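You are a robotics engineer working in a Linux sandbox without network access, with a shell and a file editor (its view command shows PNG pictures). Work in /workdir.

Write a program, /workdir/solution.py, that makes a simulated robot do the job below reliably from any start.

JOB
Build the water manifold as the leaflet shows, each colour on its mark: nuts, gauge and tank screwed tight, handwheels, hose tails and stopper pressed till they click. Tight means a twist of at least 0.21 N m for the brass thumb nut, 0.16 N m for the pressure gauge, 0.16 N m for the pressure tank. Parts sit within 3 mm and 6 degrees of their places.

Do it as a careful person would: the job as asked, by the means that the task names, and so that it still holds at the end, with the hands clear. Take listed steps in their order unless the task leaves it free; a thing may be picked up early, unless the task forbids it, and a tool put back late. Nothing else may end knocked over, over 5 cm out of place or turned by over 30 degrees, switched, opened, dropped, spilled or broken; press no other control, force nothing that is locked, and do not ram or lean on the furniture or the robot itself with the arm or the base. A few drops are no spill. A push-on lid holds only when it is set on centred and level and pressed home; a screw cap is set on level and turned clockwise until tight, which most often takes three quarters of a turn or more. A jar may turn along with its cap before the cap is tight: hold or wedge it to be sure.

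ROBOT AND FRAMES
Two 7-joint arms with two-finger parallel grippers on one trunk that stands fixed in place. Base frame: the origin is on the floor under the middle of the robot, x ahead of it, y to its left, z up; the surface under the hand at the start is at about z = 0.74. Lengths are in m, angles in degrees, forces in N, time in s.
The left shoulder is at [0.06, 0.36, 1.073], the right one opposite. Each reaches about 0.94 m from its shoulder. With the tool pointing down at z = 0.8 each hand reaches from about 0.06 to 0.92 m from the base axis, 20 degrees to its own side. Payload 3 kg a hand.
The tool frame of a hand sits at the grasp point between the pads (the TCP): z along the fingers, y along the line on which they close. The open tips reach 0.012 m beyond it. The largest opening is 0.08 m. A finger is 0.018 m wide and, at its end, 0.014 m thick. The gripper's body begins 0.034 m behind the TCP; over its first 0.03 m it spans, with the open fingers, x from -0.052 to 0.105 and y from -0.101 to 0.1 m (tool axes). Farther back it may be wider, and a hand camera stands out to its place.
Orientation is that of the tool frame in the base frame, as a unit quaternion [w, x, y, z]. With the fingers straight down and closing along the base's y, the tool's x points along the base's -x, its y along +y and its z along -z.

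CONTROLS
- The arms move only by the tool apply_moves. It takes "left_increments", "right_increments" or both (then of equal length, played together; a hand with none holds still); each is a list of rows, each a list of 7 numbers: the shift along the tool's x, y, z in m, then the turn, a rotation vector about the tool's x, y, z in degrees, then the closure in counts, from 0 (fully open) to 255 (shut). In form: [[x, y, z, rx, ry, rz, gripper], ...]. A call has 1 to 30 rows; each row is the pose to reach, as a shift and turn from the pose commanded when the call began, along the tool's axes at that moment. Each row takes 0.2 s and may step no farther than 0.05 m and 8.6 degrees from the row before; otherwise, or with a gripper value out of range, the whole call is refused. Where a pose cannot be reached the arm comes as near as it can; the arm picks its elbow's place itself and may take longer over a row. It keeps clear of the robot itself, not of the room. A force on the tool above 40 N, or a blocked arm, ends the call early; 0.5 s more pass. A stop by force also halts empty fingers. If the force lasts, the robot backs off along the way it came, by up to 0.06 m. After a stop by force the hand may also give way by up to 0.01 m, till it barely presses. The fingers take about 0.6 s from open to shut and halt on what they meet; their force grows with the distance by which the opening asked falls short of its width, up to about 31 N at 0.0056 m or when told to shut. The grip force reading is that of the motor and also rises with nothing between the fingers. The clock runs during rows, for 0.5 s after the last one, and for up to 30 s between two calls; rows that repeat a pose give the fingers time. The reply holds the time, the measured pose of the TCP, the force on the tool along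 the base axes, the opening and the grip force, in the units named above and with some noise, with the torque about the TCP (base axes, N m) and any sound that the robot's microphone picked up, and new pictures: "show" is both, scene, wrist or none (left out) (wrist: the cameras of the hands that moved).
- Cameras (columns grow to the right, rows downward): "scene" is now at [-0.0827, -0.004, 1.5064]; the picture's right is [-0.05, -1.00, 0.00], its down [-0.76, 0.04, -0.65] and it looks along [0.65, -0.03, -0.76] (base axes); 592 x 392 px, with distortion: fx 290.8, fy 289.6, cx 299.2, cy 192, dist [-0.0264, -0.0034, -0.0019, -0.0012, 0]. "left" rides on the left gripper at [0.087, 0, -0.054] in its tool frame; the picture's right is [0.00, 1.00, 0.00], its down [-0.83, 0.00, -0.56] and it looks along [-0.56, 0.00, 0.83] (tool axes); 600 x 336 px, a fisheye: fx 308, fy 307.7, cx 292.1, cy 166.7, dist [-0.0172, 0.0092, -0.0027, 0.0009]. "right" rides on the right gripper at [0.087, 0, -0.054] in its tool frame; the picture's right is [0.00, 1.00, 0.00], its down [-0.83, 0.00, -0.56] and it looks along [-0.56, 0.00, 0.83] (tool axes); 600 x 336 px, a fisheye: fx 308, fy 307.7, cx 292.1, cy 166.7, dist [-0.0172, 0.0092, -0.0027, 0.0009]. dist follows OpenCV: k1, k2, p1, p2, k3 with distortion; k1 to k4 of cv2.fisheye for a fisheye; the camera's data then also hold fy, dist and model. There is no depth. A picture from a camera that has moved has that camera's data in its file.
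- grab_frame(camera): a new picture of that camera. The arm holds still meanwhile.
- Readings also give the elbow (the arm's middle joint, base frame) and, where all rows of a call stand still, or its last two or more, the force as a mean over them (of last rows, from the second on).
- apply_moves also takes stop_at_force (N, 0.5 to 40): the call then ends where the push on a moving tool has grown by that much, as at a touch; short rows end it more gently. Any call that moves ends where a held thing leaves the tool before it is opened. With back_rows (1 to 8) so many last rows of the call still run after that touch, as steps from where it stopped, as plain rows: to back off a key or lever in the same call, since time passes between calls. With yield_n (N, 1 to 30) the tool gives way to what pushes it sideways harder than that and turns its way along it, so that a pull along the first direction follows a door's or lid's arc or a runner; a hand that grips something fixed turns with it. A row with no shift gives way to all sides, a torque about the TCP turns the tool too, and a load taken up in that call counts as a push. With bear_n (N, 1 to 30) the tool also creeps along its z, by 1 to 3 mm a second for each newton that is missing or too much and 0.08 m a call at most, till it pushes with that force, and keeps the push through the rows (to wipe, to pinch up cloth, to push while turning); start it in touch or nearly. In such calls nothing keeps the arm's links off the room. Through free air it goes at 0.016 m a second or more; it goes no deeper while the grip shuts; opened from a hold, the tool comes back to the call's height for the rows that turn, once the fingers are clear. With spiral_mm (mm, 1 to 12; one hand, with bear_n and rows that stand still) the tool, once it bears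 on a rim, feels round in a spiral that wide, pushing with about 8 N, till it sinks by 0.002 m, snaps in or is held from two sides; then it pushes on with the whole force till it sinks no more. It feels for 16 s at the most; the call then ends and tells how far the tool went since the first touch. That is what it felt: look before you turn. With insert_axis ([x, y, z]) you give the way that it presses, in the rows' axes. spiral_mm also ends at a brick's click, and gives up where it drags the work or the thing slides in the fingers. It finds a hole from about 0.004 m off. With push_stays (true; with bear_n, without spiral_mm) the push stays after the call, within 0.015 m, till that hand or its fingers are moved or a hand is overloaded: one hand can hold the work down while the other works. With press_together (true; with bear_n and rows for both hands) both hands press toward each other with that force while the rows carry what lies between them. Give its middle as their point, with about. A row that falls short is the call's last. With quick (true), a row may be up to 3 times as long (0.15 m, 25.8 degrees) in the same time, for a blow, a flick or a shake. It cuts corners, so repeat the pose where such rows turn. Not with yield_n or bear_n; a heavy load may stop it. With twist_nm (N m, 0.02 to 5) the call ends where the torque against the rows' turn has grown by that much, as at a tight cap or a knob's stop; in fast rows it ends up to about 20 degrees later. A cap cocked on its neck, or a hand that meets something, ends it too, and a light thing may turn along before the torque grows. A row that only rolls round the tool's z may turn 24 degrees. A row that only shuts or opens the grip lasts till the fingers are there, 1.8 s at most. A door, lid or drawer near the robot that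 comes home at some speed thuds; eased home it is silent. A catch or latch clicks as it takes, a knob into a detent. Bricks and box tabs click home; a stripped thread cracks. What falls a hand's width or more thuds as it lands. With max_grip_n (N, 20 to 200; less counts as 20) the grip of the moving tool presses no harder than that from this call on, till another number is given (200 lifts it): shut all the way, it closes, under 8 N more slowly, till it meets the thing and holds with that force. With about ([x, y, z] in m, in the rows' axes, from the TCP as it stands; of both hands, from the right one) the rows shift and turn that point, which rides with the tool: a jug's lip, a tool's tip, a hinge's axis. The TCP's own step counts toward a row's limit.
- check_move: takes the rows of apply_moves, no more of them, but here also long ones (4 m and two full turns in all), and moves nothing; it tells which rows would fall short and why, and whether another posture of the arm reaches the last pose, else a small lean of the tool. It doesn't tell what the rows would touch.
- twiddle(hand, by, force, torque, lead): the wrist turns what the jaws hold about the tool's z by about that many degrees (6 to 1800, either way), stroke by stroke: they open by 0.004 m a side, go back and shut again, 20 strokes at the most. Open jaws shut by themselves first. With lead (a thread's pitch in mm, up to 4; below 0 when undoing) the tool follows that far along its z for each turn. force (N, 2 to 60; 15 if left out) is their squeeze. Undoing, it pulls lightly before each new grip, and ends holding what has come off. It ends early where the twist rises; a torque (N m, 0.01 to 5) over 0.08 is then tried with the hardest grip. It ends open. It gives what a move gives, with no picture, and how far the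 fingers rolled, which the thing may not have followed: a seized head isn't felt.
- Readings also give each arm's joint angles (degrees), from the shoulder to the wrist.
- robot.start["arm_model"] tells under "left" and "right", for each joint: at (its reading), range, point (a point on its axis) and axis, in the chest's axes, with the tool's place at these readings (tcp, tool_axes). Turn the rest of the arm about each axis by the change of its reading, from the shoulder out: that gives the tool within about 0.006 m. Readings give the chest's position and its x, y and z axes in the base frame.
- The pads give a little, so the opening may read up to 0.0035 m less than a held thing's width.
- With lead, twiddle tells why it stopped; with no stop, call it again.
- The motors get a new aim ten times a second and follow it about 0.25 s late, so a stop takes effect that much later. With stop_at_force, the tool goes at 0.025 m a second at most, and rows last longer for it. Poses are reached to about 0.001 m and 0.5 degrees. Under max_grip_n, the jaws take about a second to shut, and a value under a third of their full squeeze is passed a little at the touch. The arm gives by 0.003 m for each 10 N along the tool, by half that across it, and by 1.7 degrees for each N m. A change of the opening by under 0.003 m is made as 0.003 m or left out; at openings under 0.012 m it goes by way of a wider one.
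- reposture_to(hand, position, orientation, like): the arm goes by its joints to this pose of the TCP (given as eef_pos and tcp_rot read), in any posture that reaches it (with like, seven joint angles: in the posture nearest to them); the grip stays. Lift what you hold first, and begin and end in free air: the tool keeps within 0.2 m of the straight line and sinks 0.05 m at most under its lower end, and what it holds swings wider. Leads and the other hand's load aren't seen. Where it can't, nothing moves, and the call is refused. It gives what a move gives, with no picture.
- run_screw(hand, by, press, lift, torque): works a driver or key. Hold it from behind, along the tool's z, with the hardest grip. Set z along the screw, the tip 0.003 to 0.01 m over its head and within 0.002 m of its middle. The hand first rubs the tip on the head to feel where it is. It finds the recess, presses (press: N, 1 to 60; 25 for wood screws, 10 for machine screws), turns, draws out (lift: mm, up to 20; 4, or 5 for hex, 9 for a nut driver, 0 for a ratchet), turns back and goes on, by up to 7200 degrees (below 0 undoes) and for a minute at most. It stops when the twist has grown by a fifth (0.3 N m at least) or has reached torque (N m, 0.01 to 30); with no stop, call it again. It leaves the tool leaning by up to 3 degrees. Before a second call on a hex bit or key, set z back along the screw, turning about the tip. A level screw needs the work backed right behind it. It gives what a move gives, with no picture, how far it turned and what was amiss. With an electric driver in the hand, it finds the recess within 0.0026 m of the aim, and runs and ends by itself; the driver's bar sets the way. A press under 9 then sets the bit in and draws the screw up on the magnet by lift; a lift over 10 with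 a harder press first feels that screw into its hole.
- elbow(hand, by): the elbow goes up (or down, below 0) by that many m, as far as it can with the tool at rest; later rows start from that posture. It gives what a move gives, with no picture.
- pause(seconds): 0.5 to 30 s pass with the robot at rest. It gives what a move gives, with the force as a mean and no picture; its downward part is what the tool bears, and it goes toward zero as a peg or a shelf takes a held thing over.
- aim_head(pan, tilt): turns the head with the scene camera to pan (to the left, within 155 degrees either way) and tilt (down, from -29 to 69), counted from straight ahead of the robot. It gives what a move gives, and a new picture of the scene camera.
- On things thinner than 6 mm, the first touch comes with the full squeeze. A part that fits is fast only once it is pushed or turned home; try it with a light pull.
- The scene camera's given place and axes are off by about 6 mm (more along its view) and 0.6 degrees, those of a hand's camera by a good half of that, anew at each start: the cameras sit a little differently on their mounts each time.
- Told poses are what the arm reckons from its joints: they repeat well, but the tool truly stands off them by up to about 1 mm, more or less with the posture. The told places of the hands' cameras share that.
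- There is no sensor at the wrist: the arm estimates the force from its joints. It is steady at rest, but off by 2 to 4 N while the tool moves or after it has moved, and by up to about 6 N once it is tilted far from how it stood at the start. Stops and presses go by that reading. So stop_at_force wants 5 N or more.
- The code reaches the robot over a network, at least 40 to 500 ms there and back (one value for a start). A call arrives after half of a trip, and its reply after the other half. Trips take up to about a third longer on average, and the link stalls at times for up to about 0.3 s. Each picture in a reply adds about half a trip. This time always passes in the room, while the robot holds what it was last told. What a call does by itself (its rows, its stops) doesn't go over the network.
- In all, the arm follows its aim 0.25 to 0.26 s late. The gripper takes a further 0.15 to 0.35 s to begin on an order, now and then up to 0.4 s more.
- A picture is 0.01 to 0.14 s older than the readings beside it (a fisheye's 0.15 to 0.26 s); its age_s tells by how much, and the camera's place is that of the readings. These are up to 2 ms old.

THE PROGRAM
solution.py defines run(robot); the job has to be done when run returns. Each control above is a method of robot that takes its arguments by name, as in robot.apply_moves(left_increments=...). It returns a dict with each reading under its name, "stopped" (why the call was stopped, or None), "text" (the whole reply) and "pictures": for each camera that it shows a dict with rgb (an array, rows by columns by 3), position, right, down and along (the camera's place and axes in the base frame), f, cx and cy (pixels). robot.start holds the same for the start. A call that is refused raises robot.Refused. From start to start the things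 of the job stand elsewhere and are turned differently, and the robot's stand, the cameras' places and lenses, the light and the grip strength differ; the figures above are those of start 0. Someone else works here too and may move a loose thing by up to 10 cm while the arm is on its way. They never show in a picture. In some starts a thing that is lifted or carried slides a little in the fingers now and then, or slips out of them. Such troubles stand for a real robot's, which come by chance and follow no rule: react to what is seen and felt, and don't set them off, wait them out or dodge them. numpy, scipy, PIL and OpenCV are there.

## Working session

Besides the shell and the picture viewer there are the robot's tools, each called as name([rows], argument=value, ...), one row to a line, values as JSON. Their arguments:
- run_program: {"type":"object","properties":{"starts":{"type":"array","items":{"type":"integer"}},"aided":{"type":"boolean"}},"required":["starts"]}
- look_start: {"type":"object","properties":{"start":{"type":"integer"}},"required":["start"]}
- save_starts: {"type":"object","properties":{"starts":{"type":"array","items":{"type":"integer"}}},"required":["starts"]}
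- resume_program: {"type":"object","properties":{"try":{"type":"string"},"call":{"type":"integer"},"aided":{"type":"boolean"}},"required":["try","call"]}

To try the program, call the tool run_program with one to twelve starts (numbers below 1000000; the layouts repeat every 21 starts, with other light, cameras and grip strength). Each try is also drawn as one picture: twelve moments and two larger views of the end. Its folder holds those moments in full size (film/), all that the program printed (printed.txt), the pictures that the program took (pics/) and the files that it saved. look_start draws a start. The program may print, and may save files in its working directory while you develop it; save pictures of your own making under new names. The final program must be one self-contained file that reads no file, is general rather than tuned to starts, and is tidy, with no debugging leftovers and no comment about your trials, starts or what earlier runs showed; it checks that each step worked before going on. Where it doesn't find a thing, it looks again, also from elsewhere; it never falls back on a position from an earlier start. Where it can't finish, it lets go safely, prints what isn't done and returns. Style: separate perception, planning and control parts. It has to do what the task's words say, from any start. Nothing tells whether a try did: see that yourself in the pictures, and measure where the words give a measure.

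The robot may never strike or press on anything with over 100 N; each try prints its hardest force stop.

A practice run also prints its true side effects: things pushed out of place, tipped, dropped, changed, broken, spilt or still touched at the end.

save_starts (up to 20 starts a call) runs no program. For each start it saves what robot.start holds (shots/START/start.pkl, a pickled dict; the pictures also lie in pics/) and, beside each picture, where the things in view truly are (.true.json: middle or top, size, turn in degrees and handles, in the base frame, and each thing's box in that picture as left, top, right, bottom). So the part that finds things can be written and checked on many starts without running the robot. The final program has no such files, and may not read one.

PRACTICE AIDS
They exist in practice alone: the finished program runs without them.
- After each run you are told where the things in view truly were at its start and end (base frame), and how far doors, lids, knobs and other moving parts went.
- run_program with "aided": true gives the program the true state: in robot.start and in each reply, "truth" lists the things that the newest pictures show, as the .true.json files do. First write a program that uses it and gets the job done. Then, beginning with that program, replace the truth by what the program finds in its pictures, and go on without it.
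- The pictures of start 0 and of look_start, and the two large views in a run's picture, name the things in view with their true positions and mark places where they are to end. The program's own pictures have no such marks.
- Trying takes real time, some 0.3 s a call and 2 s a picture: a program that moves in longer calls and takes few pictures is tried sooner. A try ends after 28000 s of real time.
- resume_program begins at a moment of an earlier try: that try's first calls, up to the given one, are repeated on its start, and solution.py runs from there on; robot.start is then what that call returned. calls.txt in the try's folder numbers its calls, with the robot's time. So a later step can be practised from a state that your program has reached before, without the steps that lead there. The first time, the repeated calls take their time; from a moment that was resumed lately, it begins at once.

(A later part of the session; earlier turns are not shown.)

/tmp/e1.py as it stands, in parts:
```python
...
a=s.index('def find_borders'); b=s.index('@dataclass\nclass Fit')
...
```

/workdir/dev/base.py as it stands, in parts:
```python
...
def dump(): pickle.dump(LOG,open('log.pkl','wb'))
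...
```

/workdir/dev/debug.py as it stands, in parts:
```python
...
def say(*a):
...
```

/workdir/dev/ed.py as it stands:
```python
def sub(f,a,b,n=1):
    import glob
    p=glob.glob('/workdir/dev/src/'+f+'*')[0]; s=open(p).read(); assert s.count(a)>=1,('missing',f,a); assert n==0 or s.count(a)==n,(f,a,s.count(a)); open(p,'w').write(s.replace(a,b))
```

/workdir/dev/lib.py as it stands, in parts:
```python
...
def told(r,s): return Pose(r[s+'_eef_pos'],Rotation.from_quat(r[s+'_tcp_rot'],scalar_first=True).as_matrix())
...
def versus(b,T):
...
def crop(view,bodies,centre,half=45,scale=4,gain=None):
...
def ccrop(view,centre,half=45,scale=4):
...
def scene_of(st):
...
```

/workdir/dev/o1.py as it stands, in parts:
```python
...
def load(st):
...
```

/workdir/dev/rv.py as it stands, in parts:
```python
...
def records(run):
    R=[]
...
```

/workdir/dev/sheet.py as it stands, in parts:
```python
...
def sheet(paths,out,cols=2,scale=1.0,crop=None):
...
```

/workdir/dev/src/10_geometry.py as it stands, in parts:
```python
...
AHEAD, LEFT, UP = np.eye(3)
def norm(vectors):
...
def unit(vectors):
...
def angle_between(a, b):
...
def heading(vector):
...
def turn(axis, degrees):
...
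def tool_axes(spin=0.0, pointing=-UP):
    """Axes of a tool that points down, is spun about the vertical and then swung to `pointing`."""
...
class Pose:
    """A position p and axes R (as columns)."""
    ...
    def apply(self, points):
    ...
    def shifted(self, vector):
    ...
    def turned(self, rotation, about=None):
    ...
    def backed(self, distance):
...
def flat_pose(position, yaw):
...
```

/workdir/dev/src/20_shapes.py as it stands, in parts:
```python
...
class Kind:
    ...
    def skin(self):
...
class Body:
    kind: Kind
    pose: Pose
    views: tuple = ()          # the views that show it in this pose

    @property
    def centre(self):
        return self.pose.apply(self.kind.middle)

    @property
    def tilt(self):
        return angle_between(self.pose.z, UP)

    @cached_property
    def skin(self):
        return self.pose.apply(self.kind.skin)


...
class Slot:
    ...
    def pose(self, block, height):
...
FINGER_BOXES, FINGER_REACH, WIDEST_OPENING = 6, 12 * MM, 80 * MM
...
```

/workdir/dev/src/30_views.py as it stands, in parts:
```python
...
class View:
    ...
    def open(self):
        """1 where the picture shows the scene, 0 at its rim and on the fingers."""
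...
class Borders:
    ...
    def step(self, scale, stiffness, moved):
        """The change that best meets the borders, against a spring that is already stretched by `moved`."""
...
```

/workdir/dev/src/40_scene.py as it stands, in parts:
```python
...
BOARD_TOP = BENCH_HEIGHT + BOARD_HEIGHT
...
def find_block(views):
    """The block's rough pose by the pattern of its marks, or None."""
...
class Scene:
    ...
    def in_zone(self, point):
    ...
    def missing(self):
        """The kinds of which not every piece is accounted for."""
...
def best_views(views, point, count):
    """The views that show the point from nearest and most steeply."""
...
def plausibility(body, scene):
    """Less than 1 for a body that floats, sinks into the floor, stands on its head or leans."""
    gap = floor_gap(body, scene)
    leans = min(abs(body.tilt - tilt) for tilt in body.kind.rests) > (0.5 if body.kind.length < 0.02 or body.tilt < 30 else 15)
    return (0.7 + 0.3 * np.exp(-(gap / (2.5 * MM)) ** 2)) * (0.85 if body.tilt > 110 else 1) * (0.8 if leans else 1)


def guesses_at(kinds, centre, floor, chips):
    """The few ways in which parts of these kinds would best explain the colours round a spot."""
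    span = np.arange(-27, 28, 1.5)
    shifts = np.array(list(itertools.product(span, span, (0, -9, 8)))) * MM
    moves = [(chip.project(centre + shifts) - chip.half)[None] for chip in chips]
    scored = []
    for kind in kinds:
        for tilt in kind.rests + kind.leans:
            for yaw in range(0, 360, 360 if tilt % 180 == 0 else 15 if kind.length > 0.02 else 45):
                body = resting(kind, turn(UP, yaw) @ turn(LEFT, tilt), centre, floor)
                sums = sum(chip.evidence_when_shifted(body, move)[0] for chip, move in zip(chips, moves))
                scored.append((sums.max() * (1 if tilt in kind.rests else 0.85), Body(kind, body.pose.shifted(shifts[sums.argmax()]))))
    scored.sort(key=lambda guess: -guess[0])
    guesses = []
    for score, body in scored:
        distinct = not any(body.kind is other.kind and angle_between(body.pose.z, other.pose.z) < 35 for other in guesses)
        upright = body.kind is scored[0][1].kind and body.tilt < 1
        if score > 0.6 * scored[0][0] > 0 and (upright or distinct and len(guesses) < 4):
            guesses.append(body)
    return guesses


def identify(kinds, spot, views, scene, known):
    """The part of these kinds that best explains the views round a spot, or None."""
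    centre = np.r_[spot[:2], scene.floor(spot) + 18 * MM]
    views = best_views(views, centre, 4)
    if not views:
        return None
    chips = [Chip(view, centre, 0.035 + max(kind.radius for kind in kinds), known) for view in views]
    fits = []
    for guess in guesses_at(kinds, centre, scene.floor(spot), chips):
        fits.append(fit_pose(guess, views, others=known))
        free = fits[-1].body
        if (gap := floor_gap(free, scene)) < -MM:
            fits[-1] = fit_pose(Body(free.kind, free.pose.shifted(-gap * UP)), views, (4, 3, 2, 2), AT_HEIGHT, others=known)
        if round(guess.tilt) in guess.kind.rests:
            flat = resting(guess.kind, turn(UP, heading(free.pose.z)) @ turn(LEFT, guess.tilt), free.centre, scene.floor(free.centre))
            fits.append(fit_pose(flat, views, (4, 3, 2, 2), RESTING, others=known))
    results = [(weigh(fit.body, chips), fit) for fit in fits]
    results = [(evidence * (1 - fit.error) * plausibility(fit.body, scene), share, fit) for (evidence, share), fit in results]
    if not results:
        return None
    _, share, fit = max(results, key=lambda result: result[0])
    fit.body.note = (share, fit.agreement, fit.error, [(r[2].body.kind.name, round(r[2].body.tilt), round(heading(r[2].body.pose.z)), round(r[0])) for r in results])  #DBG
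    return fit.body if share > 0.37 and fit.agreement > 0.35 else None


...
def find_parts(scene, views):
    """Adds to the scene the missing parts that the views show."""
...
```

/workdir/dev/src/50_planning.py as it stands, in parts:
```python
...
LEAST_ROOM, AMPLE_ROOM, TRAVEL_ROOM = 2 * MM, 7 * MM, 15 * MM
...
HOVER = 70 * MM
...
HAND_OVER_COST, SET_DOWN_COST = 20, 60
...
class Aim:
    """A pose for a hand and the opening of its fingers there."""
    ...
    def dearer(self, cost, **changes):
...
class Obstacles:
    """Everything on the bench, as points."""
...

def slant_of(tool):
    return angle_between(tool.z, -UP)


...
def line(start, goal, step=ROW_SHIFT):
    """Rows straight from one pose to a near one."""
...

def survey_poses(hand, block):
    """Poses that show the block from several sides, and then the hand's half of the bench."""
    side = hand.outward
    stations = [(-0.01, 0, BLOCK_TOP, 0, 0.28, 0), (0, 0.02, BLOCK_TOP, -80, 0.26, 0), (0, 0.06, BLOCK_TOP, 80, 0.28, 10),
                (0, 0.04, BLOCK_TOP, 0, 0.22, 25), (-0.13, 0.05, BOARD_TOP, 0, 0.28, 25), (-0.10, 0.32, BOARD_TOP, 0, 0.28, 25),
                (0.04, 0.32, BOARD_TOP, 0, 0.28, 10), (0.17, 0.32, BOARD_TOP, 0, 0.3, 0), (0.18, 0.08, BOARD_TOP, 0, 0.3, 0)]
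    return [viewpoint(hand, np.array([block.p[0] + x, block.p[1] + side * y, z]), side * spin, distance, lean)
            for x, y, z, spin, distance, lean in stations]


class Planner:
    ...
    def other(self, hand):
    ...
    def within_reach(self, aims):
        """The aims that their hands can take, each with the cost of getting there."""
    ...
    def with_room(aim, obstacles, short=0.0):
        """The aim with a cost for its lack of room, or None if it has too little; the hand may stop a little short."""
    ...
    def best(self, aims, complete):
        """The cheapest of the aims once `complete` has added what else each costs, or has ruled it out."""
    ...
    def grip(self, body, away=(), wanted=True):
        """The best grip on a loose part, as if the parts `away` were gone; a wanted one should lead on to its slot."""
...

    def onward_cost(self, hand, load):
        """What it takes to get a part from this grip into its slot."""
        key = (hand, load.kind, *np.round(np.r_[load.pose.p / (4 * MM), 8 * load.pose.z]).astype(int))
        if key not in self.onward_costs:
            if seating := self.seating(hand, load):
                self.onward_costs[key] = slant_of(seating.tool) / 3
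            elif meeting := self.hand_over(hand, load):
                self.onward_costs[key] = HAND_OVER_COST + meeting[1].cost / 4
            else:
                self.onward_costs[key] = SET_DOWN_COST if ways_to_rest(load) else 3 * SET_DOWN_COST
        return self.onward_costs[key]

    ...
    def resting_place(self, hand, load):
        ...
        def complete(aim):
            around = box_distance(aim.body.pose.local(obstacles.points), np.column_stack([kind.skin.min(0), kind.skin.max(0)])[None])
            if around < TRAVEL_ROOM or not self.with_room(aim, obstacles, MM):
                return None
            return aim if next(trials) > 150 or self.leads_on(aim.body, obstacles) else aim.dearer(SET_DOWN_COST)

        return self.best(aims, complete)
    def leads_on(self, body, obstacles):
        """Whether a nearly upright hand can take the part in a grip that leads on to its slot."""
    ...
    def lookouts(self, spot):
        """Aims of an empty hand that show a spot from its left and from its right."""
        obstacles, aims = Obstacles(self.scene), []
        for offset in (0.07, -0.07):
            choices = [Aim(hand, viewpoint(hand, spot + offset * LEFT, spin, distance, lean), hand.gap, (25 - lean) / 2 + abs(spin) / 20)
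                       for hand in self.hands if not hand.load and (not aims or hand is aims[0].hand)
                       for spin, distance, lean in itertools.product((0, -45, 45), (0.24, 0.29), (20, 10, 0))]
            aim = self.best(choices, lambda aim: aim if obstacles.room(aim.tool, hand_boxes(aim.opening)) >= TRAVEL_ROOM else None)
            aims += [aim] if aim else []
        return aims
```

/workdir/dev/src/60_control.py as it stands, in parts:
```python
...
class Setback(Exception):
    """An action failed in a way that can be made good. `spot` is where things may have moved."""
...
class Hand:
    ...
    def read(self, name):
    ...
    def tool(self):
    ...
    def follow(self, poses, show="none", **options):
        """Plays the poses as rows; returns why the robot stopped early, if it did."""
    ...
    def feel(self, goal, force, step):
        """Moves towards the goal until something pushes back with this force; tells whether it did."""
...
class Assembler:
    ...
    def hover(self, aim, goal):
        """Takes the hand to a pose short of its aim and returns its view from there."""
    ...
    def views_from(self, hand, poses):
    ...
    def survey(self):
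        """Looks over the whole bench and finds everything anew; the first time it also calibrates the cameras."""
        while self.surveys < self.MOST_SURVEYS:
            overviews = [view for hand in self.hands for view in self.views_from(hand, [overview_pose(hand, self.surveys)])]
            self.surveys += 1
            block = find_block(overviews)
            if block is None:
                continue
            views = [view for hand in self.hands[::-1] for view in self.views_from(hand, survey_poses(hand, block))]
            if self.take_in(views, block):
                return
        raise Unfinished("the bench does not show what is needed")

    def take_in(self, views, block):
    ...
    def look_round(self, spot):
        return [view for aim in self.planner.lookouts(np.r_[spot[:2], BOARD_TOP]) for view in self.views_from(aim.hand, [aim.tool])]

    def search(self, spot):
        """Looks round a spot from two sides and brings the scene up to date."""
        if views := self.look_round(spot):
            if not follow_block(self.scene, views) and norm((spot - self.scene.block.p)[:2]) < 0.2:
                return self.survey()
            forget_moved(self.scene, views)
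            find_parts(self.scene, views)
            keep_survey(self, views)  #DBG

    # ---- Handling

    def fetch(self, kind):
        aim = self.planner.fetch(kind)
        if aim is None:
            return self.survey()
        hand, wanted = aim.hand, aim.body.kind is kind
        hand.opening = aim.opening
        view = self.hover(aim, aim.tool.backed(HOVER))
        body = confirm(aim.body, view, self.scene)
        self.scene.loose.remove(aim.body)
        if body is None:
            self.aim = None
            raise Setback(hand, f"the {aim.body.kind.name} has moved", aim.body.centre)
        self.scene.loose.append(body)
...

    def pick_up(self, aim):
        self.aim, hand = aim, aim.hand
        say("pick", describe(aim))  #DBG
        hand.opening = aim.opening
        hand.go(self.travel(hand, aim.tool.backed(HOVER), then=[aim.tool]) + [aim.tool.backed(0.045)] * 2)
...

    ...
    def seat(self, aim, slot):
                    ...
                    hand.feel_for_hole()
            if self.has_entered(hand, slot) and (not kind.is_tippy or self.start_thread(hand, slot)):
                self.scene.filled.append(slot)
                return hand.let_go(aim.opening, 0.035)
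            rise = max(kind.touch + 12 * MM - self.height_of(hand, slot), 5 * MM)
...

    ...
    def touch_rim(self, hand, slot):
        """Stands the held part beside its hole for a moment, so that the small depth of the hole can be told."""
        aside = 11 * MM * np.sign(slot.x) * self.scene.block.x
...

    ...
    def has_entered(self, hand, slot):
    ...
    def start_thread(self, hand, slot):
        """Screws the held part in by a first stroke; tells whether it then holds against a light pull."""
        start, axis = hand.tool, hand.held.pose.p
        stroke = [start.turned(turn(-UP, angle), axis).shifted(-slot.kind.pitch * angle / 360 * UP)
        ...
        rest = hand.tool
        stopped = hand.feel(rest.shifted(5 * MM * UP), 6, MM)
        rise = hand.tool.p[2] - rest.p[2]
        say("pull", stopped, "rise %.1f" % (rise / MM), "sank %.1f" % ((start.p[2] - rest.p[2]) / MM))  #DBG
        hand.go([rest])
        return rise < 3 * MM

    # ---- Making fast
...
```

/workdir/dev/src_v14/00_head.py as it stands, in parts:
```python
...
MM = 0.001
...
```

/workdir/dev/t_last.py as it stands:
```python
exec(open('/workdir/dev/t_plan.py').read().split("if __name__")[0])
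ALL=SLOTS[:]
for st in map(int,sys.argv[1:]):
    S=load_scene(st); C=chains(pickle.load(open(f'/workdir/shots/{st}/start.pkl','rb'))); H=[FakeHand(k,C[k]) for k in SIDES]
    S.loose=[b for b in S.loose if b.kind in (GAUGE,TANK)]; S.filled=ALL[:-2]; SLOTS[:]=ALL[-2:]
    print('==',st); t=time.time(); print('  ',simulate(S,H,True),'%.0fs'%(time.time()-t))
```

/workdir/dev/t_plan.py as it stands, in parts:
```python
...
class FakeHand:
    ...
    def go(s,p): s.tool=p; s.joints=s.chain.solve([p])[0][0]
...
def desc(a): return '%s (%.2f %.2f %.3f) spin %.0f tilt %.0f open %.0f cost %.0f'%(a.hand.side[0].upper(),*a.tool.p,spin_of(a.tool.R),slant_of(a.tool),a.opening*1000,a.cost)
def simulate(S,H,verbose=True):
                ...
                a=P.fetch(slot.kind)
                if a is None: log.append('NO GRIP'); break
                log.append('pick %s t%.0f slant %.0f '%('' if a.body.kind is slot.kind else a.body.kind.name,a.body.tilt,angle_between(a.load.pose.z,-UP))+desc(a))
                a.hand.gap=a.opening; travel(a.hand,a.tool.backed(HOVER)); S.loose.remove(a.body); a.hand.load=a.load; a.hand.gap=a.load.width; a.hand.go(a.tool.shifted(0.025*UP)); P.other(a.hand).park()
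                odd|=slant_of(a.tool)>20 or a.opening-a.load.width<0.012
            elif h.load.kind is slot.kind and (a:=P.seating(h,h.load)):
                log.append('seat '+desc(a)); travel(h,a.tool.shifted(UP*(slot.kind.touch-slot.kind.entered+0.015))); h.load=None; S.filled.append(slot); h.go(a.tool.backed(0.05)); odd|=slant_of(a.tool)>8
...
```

```bash
cd /workdir; export OMP_NUM_THREADS=1; cat > /tmp/a.py <<'EOF'
exec(open('/workdir/dev/rv.py').read().split("if __name__")[0])
ims=[]
for run,spots in (('016_start2',[(0.434,0.417),(0.55,0.391)]),('016_start8',[(0.603,0.316),(0.419,0.298),(0.351,0.418)])):
    r=records(run)[0]; S=r['scene']
    print([(b.kind.name,(b.centre*1000).round().tolist(),round(b.tilt)) for b in S.loose if b.centre[1]>0.2])
    for p in spots:
        c=np.r_[p,0.765]
        for v in best_views(r['views'],c,3): ims+=[crop(v,S.loose,c,35,3),ccrop(v,c,35,3)]
sheet(ims,'/workdir/v/a.png',6)
EOF
python3 /tmp/a.py
```

```text
[('red hose tail', [501.0, 279.0, 760.0], 90), ('red handwheel', [391.0, 315.0, 757.0], 0), ('red handwheel', [438.0, 428.0, 756.0], 175), ('red cartridge', [551.0, 391.0, 779.0], 0), ('thumb nut', [703.0, 335.0, 757.0], 0)]
[('pressure gauge', [577.0, 258.0, 774.0], 0), ('red hose tail', [335.0, 254.0, 760.0], 90), ('red handwheel', [417.0, 298.0, 757.0], 0), ('red handwheel', [601.0, 317.0, 776.0], 172), ('red cartridge', [561.0, 369.0, 779.0], 0), ('thumb nut', [430.0, 376.0, 757.0], 0), ('blanking stopper', [303.0, 352.0, 757.0], 78), ('red cartridge', [601.0, 317.0, 779.0], 0)]
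```

View /workdir/v/a.png

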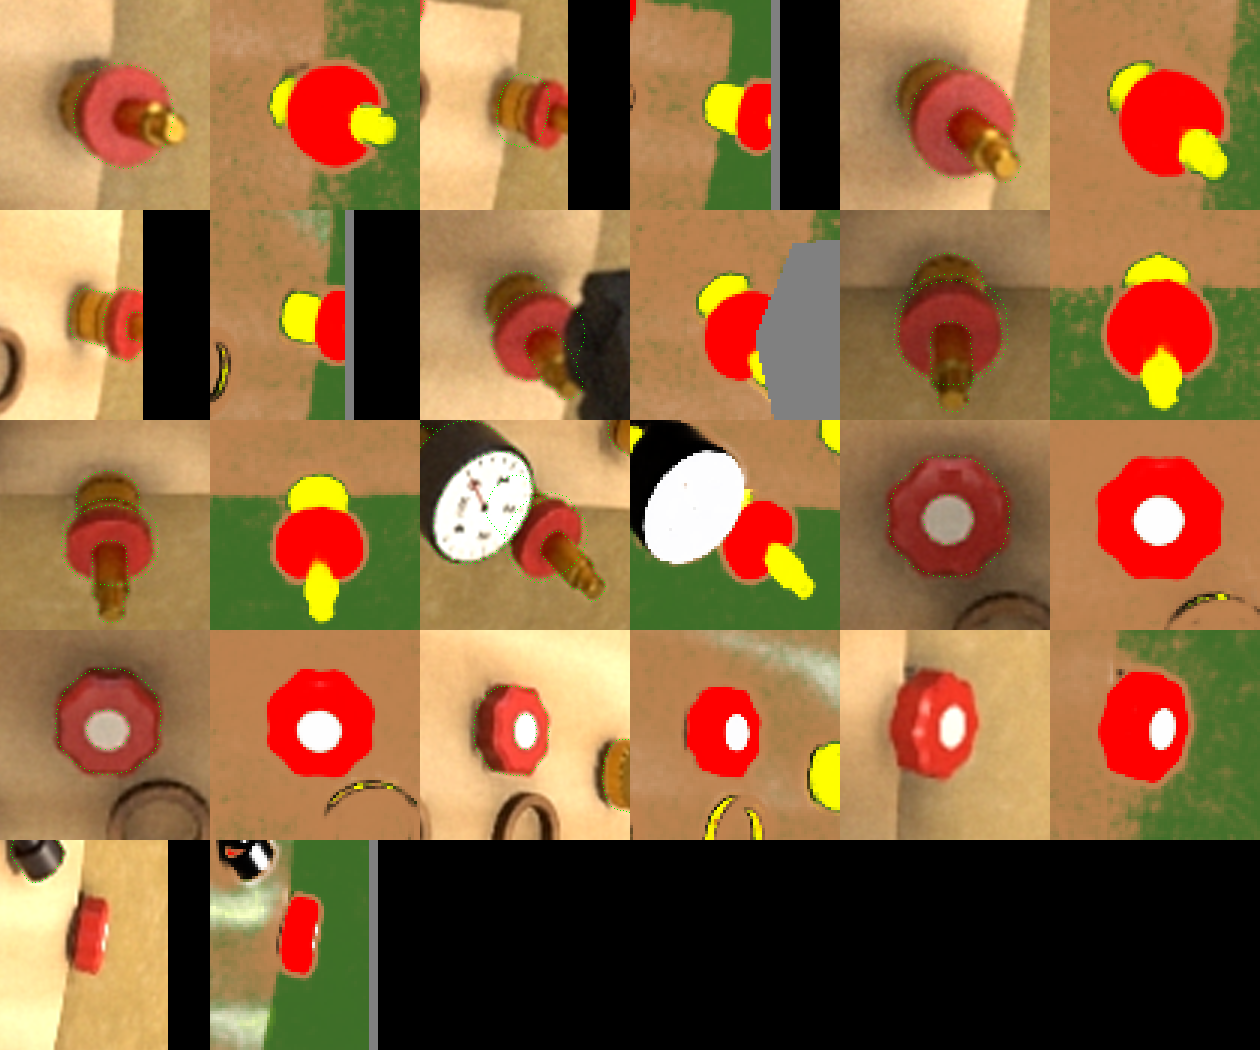

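```bash
cd /workdir; export OMP_NUM_THREADS=1; cat dev/t_det.py; cat > /tmp/a.py <<'EOF'
exec(open('/workdir/dev/rv.py').read().split("if __name__")[0])
for run in ('016_start2','016_start8'):
    r=records(run)[0]; S=r['scene']; S.loose=[]
    find_parts(S,r['views'])
    for b in S.loose:
        if 'red' in b.kind.name and 'tail' not in b.kind.name: print(b.kind.name,(b.centre*1000).round(),round(b.tilt),np.round(b.note[:3],2),b.note[3])
EOF
python3 /tmp/a.py
```

```text
exec(open('/workdir/dev/lib.py').read())
VERBOSE[0]=True
for st in map(int,sys.argv[1:]) if sys.argv[1:] else STARTS:
    L,V,S=scene_of(st)
    t1=time.time(); find_parts(S,V); t2=time.time(); T=L[0]['truth']
    print('==',st,'t %.1f'%(t2-t1),'missing',[k.name for k in S.missing()],'min share %.2f ag %.2f'%(min(b.note[0] for b in S.loose[1:]),min(b.note[1] for b in S.loose[1:])))
    pickle.dump([(b.kind.name,b.pose.p,b.pose.R) for b in S.loose]+[(n,p.p,p.R) for n,p in (('block',S.block),('board',S.board),('leaflet',S.leaflet))],open(f'/workdir/dev/scene{st}.pkl','wb'))
    for b in S.loose[1:]:
        c=[t for t in T if b.kind.name.split()[-1] in t['name']]; t=min(c,key=lambda t:norm(b.centre-t['centre'])) if c else None
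        if (t is not None and (norm(b.centre-t['centre'])>0.004 or abs(b.tilt-t['tilt'])>8)) or b.note[0]<0.5 or b.note[1]<0.55:
            print('  %-16s'%b.kind.name,versus(b,T),'sh %.2f ag %.2f er %.2f'%b.note[:3],[(a[0].split()[-1][:4],)+a[1:] for a in b.note[3]])
    for t in T:
        if 'block' not in t['name'] and min(norm(b.centre-t['centre']) for b in S.loose)>0.01: print('   UNSEEN',t['name'],t['centre'],t['tilt'],S.board.local(t['centre']),sum(v.shows(np.array(t['centre']))[0] for v in V))
red handwheel [391. 315. 757.] 0 [0.95 0.82 0.45] [('red handwheel', 2, 6, 789), ('red handwheel', 0, -5, 980), ('red handwheel', 176, -150, 394), ('red handwheel', 180, 172, 485), ('red handwheel', 2, 28, 773), ('red handwheel', 1, 9, 777)]
red handwheel [438. 428. 756.] 175 [0.63 0.71 0.43] [('red handwheel', 175, -119, 185), ('red handwheel', 180, -121, 129), ('red cartridge', 1, -98, 162), ('red cartridge', 0, -99, 180), ('red handwheel', 164, -103, 153), ('red handwheel', 120, 89, 179)]
red cartridge [551. 391. 779.] 0 [0.66 0.7  0.49] [('red cartridge', 1, -141, 318), ('red cartridge', 0, -142, 419)]
red handwheel [417. 298. 757.] 0 [0.96 0.9  0.44] [('red handwheel', 2, 99, 1137), ('red handwheel', 0, 97, 1359), ('red handwheel', 176, -66, 654), ('red handwheel', 180, -63, 791), ('red handwheel', 3, 81, 1160), ('red handwheel', 1, 90, 1146)]
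red handwheel [601. 317. 776.] 173 [0.54 0.57 0.57] [('red handwheel', 173, 167, 317), ('red handwheel', 174, -146, 273), ('red handwheel', 180, -150, 22), ('red handwheel', 103, 21, 221), ('red handwheel', 163, 92, 212)]
red cartridge [561. 369. 779.] 0 [0.78 0.8  0.41] [('red cartridge', 1, -146, 1247), ('red cartridge', 0, -146, 1557)]
red cartridge [601. 317. 779.] 0 [0.42 0.78 0.43] [('red cartridge', 1, 169, 190), ('red cartridge', 0, 161, 235)]
```

```bash
cd /workdir; cat > /tmp/e.py <<'EOF'
exec(open('/workdir/dev/ed.py').read())
# ---- perception
sub('20','''    views: tuple = ()          # the views that show it in this pose
''','''    views: tuple = ()          # the views that show it in this pose
    doubtful: bool = False     # whether they could as well show something else
''')
sub('40','''    return (0.7 + 0.3 * np.exp(-(gap / (2.5 * MM)) ** 2)) * (0.85 if body.tilt > 110 else 1) * (0.8 if leans else 1)
''','''    borne = np.interp(abs(gap) / MM, (1, 4, 13, 18), (1, 0.7, 0.7, 0.4))
    return borne * (0.85 if body.tilt > 110 else 1) * (0.8 if leans else 1)
''')
sub('40','''        distinct = not any(body.kind is other.kind and angle_between(body.pose.z, other.pose.z) < 35 for other in guesses)
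        upright = body.kind is scored[0][1].kind and body.tilt < 1
        if score > 0.6 * scored[0][0] > 0 and (upright or distinct and len(guesses) < 4):
            guesses.append(body)
''','''        alike = [other for other in guesses if other.kind is body.kind]
        distinct = all(angle_between(body.pose.z, other.pose.z) > 35 for other in alike)
        if score > (0.6 if alike else 0.5) * scored[0][0] > 0 and (body.tilt < 1 or not alike or distinct and len(guesses) < 4):
            guesses.append(body)
''')
sub('40','''    _, share, fit = max(results, key=lambda result: result[0])
    fit.body.note =''','''    best, share, fit = max(results, key=lambda result: result[0])
    rivals = [score for score, _, other in results
              if other.body.kind is not fit.body.kind or angle_between(other.body.pose.z, fit.body.pose.z) > 45]
    fit.body.doubtful = max(rivals, default=0) > 0.75 * best or plausibility(fit.body, scene) < 0.7
    fit.body.note =''')
# ---- planning
sub('50','''def slant_of(tool):
''','''def pushes(body):
    """Points on the axis of a loose part and level directions in which it could be pushed there."""
    directions = [turn(UP, heading(body.pose.z) + angle) @ AHEAD for angle in (0, 90, 180, 270)]
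    ends = body.pose.apply([[0, 0, 0.13 * body.kind.length], [0, 0, 0.87 * body.kind.length]]) if 50 < body.tilt < 130 else ()
    return [*((body.centre, direction) for direction in directions), *itertools.product(ends, directions[1::2])]


def pushed(body, point, shift):
    """Where the part ends up as a point on its axis is pushed along; its other end trails behind."""
    arm = 2 * (point - body.centre)
    swivel = heading(arm + shift) - heading(arm) if norm(arm) > MM else 0
    return Body(body.kind, body.pose.turned(turn(UP, swivel), point).shifted(shift))


def fingertip_poses(body, point, direction):
    """Poses of a shut hand whose tips stand just behind the part, ready for a push."""
    local = flat_pose(point, heading(direction)).local(body.skin)
    tips = point + (local[np.abs(local[:, 1]) < 15 * MM, 0].min() - 20 * MM) * direction
    tips[2] = max(min(point[2], body.centre[2]) - 5 * MM, body.skin[:, 2].min() + 4 * MM)
    leaning = [turn(turn(UP, azimuth) @ direction, 15) @ -UP for azimuth in range(0, 360, 45)]
    return [Pose(tips, tool_axes(heading(direction) + spin, pointing)).backed(FINGER_REACH)
            for spin in range(0, 360, 90) for pointing in [-UP, *leaning]]


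def slant_of(tool):
''')
sub('50','''    def onward_cost(self, hand, load):
''','''    def nudge(self, body):
        """The aims between which shut fingertips push a cramped part to where it can be gripped, or None."""
        everything, others = Obstacles(self.scene), Obstacles(self.scene, body)
        standing = others.points[(others.points[:, 2] > BOARD_TOP + MM) & (norm(others.points - body.centre) < 0.3)]
        for distance, (point, direction) in itertools.product((0.05, 0.08, 0.12, 0.18), pushes(body)):
            shifts = np.linspace(0, distance, 6)[:, None] * direction
            way = [pushed(body, point, shift) for shift in shifts]
            gaps = [cdist(step.skin[::4], standing).min(initial=1) for step in way]
            if min(gaps) < min(gaps[0] - MM, 5 * MM) or not self.scene.in_zone(way[-1].centre):
                continue

            def end_of(aim):
                return replace(aim, tool=aim.tool.shifted(shifts[-1] + 8 * MM * direction), body=way[-1])

            def complete(aim):
                clear = all(self.with_room(replace(aim, tool=aim.tool.shifted(shift)), others) for shift in shifts)
                return self.with_room(aim, everything) if clear and self.within_reach([end_of(aim)]) else None

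            aim = self.best([Aim(hand, tool, 0, body=body) for tool in fingertip_poses(body, point, direction) for hand in self.hands], complete)
            if aim and self.grip(way[-1], [body], wanted=False):
                return aim, end_of(aim)
        return None

    def onward_cost(self, hand, load):
''')
sub('50','''            if around < TRAVEL_ROOM or not self.with_room(aim, obstacles, MM):
                return None
            return aim if next(trials) > 150 or self.leads_on(aim.body, obstacles) else aim.dearer(SET_DOWN_COST)
''','''            if around < AMPLE_ROOM or not self.with_room(aim, obstacles, MM):
                return None
            aim = aim.dearer(max(TRAVEL_ROOM - around, 0) / MM)
            return aim if next(trials) > 150 or self.leads_on(aim.body, obstacles) else aim.dearer(SET_DOWN_COST)
''')
sub('50','''def survey_poses(hand, block):
    """Poses that show the block from several sides, and then the hand's half of the bench."""
    side = hand.outward
''','''def survey_poses(hand, block, attempt):
    """Poses that show the block from several sides, and then the hand's half of the bench."""
    side, aside = hand.outward, (0, 0.04, -0.04)[attempt % 3]
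''')
sub('50','''block.p[1] + side * y, z]), side * spin''','''block.p[1] + side * (y + aside), z]), side * spin''')
# ---- control
sub('60','''            self.surveys += 1
            block = find_block(overviews)
            if block is None:
                continue
            views = [view for hand in self.hands[::-1] for view in self.views_from(hand, survey_poses(hand, block))]
            if self.take_in(views, block):
                return
''','''            attempt, self.surveys = self.surveys, self.surveys + 1
            block = find_block(overviews)
            if block is None:
                continue
            views = [view for hand in self.hands[::-1] for view in self.views_from(hand, survey_poses(hand, block, attempt))]
            if self.take_in(views, block):
                return self.look_again([body for body in self.scene.loose if body.doubtful])
''')
sub('60','''    # ---- Handling

    def fetch(self, kind):
        aim = self.planner.fetch(kind)
        if aim is None:
            return self.survey()
''','''    def look_again(self, bodies):
        """Finds these loose parts anew, from close by."""
        for body in bodies:
            if body in self.scene.loose and self.planner.lookouts(body.centre):
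                self.scene.loose.remove(body)
                self.search(body.centre)

    # ---- Handling

    def fetch(self, kind):
        aim = self.planner.fetch(kind)
        if aim is None:
            self.look_again([body for body in self.scene.loose if body.kind is kind])
            aim = self.planner.fetch(kind)
        if aim is None:
            nudge = next(filter(None, (self.planner.nudge(body) for body in self.scene.loose if body.kind is kind)), None)
            return self.push(*nudge) if nudge else self.survey()
''')
sub('60','''    def pick_up(self, aim):
''','''    def push(self, start, end):
        hand, start.hand.opening = start.hand, 0
        self.hover(start, start.tool.backed(HOVER))
        if hand.feel(start.tool, 9, 5 * MM):
            raise Setback(hand, "the hand met something", start.tool.p)
        self.scene.loose.remove(start.body)
        hand.feel(end.tool, 8, 4 * MM)
        clear = hand.tool.shifted(5 * MM * unit(start.tool.p - end.tool.p))
        hand.follow([clear] + line(clear, clear.backed(HOVER), 20 * MM))
        self.search(end.body.centre)

    def pick_up(self, aim):
''')
sub('60','''            if self.has_entered(hand, slot) and (not kind.is_tippy or self.start_thread(hand, slot)):
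                self.scene.filled.append(slot)
''','''            if self.has_entered(hand, slot):
                if kind.is_tippy:
                    self.start_thread(hand, slot)
                self.scene.filled.append(slot)
''')
sub('60','''        """Screws the held part in by a first stroke; tells whether it then holds against a light pull."""
''','''        """Screws the held part in by a first stroke, and tries with a light pull whether the thread has caught."""
''')
sub('60','''        stopped = hand.feel(rest.shifted(5 * MM * UP), 6, MM)
        rise = hand.tool.p[2] - rest.p[2]
        say("pull", stopped, "rise %.1f" % (rise / MM), "sank %.1f" % ((start.p[2] - rest.p[2]) / MM))  #DBG
        hand.go([rest])
        return rise < 3 * MM
''','''        hand.feel(rest.shifted(5 * MM * UP), 6, MM)
        say("pull rise %.1f" % ((hand.tool.p[2] - rest.p[2]) / MM), "sank %.1f" % ((start.p[2] - rest.p[2]) / MM))  #DBG
        if hand.tool.p[2] > rest.p[2] + 3 * MM:
            raise Setback(hand, f"the thread of the {slot.kind.name} did not catch")
        hand.go([rest])
''')
sub('60','''"""Stands the held part beside its hole for a moment, so that the small depth of the hole can be told."""''','''"""Stands the held part beside its shallow hole for a moment, to know at what height it meets the block."""''')
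sub('60','''        return [view for aim in self.planner.lookouts(np.r_[spot[:2], BOARD_TOP]) for view''','''        return [view for aim in self.planner.lookouts(spot) for view''')
sub('50','''        obstacles, aims = Obstacles(self.scene), []
        for offset in (0.07, -0.07):''','''        obstacles, aims, spot = Obstacles(self.scene), [], np.r_[spot[:2], BOARD_TOP]
        for offset in (0.07, -0.07):''')
EOF
python3 /tmp/e.py
python3 - <<'EOF'
s=open('/workdir/dev/t_plan.py').read()
s=s.replace("""                if a is None: log.append('NO GRIP'); break
""","""                if a is None:
                    t1=time.time(); n=next(filter(None,(P.nudge(b) for b in S.loose if b.kind is slot.kind)),None); odd=True
                    if not n: log.append('NO GRIP'); break
                    log.append('PUSH %.0fs '%(time.time()-t1)+desc(n[0])+' by %s yaw %.0f>%.0f'%((n[1].tool.p-n[0].tool.p)*1000,heading(n[0].body.pose.z),heading(n[1].body.pose.z))); S.loose.remove(n[0].body); S.loose.append(n[1].body); continue
""")
open('/workdir/dev/t_plan.py','w').write(s)
EOF
export OMP_NUM_THREADS=1; (python3 dev/t_last.py 6 8 12 > /tmp/o1 2>&1 &)
cat > dev/t_det2.py <<'EOF'
"""t_det2.py RUN... : redo the first survey's detection offline and compare with the truth"""
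exec(open('/workdir/dev/rv.py').read().split("if __name__")[0])
import json
def truth_of(st):
    TT={}
    for f in glob.glob(f'/workdir/shots/{st}/pics/*.true.json'):
        d=json.load(open(f)); d=d if isinstance(d,list) else d.get('things',d)
        for t in d: TT[(t['name'],tuple(t['centre']))]=t
    return list(TT.values())
for run in sys.argv[1:]:
    if run.isdigit(): st=int(run); L,V,S=scene_of(st)
    else: r=records(run)[0]; S,V=r['scene'],r['views']; S.loose=[]; st=int(run.split('start')[1])%21
    T=truth_of(st); t=time.time(); find_parts(S,V)
    print('==',run,'%.0fs'%(time.time()-t),'missing',[k.name for k in S.missing()])
    for b in S.loose:
        k=b.kind.name.split()[-1]; c=[t for t in T if k in t['name']]; ok=True
        if c:
            t=min(c,key=lambda t:norm(b.centre-t['centre'])); ok=norm(b.centre-t['centre'])<0.004 and abs(b.tilt-t['tilt'])<10
        if not ok or b.doubtful: print('   ','ok ' if ok else 'BAD','doubt' if b.doubtful else '     ',b.kind.name,versus(b,T),'pl %.2f'%plausibility(b,S),np.round(b.note[:3],2),[(a[0].split()[-1][:4],)+a[1:] for a in b.note[3]] if not ok else '')
    if not S.missing(): pickle.dump([(b.kind.name,b.pose.p,b.pose.R) for b in S.loose]+[(n,p.p,p.R) for n,p in (('block',S.block),('board',S.board),('leaflet',S.leaflet))],open(f'/workdir/dev/scene{st}.pkl','wb'))
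EOF
python3 dev/t_det2.py 016_start{2,8,9,11,12,14} 2>&1 | cut -c1-300; cat /tmp/o1 | cut -c1-400
```

```text
== 016_start2 35s missing ['red cartridge']
    ok  doubt red hose tail d=[ 0.9  0.7 -0. ] tilt 90/90 yaw 146/-124 pl 1.00 [0.97 0.82 0.38] 
    ok  doubt blue hose tail d=[-0.6  0.7  1. ] tilt 91/90 yaw -77/-168 pl 0.99 [0.98 0.96 0.24] 
    ok  doubt blue hose tail d=[-0.1  0.9  0.1] tilt 90/90 yaw -16/74 pl 1.00 [0.94 0.9  0.31] 
    BAD doubt red handwheel d=[ 47.7 113.6  -0.2] tilt 175/0 yaw -119/-32 pl 0.68 [0.63 0.71 0.43] [('hand', 175, -119, 187), ('hand', 180, -121, 129), ('cart', 1, -98, 168), ('cart', 0, -99, 180), ('hand', 164, -103, 155), ('hand', 120, 89, 185)]
== 016_start8 26s missing []
    ok  doubt red hose tail d=[-1.8  0.2  0.5] tilt 90/90 yaw -94/176 pl 1.00 [0.97 0.94 0.28] 
    ok  doubt blue hose tail d=[ 0.5  0.2 -1.1] tilt 88/90 yaw -166/-75 pl 1.00 [0.98 0.93 0.28] 
    ok  doubt blue hose tail d=[0.8 1.1 0.1] tilt 90/90 yaw -1/-91 pl 1.00 [0.92 0.74 0.41] 
    BAD doubt red handwheel d=[181.3  18.3  20.7] tilt 108/0 yaw 21/133 pl 0.56 [0.46 0.39 0.71] [('hand', 169, 129, 149), ('hand', 175, -150, 154), ('hand', 180, -151, 26), ('hand', 108, 21, 223), ('hand', 172, -126, 162)]
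== 016_start9 26s missing []
    ok  doubt red hose tail d=[ 0.8 -2.1 -0.5] tilt 89/90 yaw -122/148 pl 1.00 [0.96 0.93 0.26] 
    ok  doubt blue hose tail d=[-0.6 -1.9  0.1] tilt 90/90 yaw -105/-15 pl 1.00 [0.89 0.87 0.36] 
    ok  doubt blue hose tail d=[-1.  -1.1  1.3] tilt 90/90 yaw 50/-40 pl 0.97 [0.92 0.81 0.4 ] 
    ok  doubt thumb nut d=[-0.7 -1.1 -0.3] tilt 0/0 yaw -1/168 pl 1.00 [0.78 0.82 0.42] 
    ok  doubt blue handwheel d=[ 0.2 -2.   0.6] tilt 0/0 yaw -91/110 pl 1.00 [0.82 0.96 0.4 ] 
    ok  doubt red handwheel d=[-0.5 -2.3  1.5] tilt 40/35 yaw 1/-157 pl 0.80 [0.96 0.69 0.58] 
== 016_start11 20s missing []
    ok  doubt blue hose tail d=[-0.2 -0.3 -0.3] tilt 89/90 yaw -146/124 pl 1.00 [0.91 0.86 0.36] 
    ok  doubt blue hose tail d=[-0.2  0.8  0.1] tilt 90/90 yaw -160/110 pl 1.00 [0.9  0.92 0.46] 
    ok  doubt red hose tail d=[-1.3  0.3 -1.4] tilt 78/79 yaw -105/28 pl 1.00 [0.98 1.   0.22] 
    ok  doubt thumb nut d=[-2.2  0.9 -0.3] tilt 0/0 yaw -90/-47 pl 1.00 [0.53 0.5  0.68] 
== 016_start12 26s missing []
    ok  doubt red hose tail d=[ 0.1 -1.   0.7] tilt 90/90 yaw 42/-48 pl 1.00 [0.95 0.91 0.33] 
    ok  doubt blue hose tail d=[ 0.4 -0.2 -0. ] tilt 89/90 yaw -61/28 pl 1.00 [0.97 0.91 0.39] 
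    ok  doubt blue hose tail d=[ 0.6 -0.4  0.1] tilt 90/90 yaw 141/51 pl 1.00 [0.97 0.94 0.29] 
    ok  doubt blue handwheel d=[0.5 0.1 1.4] tilt 30/30 yaw -177/-76 pl 0.80 [0.94 0.83 0.47] 
== 016_start14 21s missing []
    ok  doubt red hose tail d=[-2.   1.1 -0.2] tilt 90/90 yaw 2/-88 pl 1.00 [0.97 0.79 0.44] 
    ok  doubt blue hose tail d=[-0.   0.1 -0.5] tilt 90/90 yaw -38/-128 pl 1.00 [0.94 0.95 0.27] 
    ok  doubt blue hose tail d=[ 0.5  1.6 -0.1] tilt 89/90 yaw 171/82 pl 1.00 [0.94 1.   0.2 ] 
== 6
  pressure gauge   0.9s pick  t0 slant 0 L (0.76 0.02 0.787) spin -45 tilt 0 open 57 cost 5 | seat L (0.58 -0.21 0.838) spin -63 tilt 0 open 55 cost 7
  pressure tank    10.6s PUSH 5s R (0.81 -0.12 0.772) spin -1 tilt 15 open 0 cost 7 by [ -1.5  -57.98   0.  ] yaw 89>89 | pick  t90 slant 90 R (0.81 -0.25 0.773) spin 89 tilt 30 open 55 cost 53 | over R (0.50 0.00 0.950) spin 90 tilt 45 open 60 cost 0 > L (0.50 0.03 0.965) spin 90 tilt 45 open 64 cost 0 | seat L (0.61 0.05 0.876) spin 38 tilt 0 open 64 cost 0
   {'ho': 1, 'relay': 0, 'fail': [], 'rows': 84} 11s
== 8
  pressure gauge   0.4s pick  t0 slant 0 L (0.58 0.26 0.796) spin -30 tilt 0 open 57 cost 3 | seat L (0.49 0.12 0.838) spin -50 tilt 0 open 55 cost 1
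  pressure tank    19.8s PUSH 5s R (0.65 -0.08 0.772) spin 20 tilt 15 open 0 cost 5 by [-54.59 -19.59   0.  ] yaw -70>-39 | pick  t90 slant 90 R (0.61 -0.14 0.765) spin -39 tilt 0 open 66 cost 24 | over R (0.42 0.00 0.950) spin 90 tilt 45 open 60 cost 0 > L (0.42 0.02 0.971) spin 90 tilt 45 open 64 cost 0 | seat L (0.49 -0.14 0.876) spin 15 tilt 0 open 64 cost 5
   {'ho': 1, 'relay': 0, 'fail': [], 'rows': 73} 20s
== 12
  pressure gauge   0.4s pick  t0 slant 0 L (0.67 0.16 0.787) spin -45 tilt 0 open 57 cost 3 | seat L (0.54 0.12 0.838) spin -47 tilt 0 open 55 cost 0
  pressure tank    16.0s PUSH 4s R (0.74 -0.25 0.771) spin 19 tilt 15 open 0 cost 6 by [-18.84  54.85   0.  ] yaw 109>109 | pick  t90 slant 90 R (0.70 -0.13 0.772) spin 109 tilt 30 open 55 cost 54 | over R (0.42 0.00 0.950) spin 90 tilt 45 open 60 cost 0 > L (0.42 0.03 0.965) spin 90 tilt 45 open 64 cost 0 | seat L (0.54 -0.14 0.876) spin 6 tilt 0 open 64 cost 5
   {'ho': 1, 'relay': 0, 'fail': [], 'rows': 75} 16s
```

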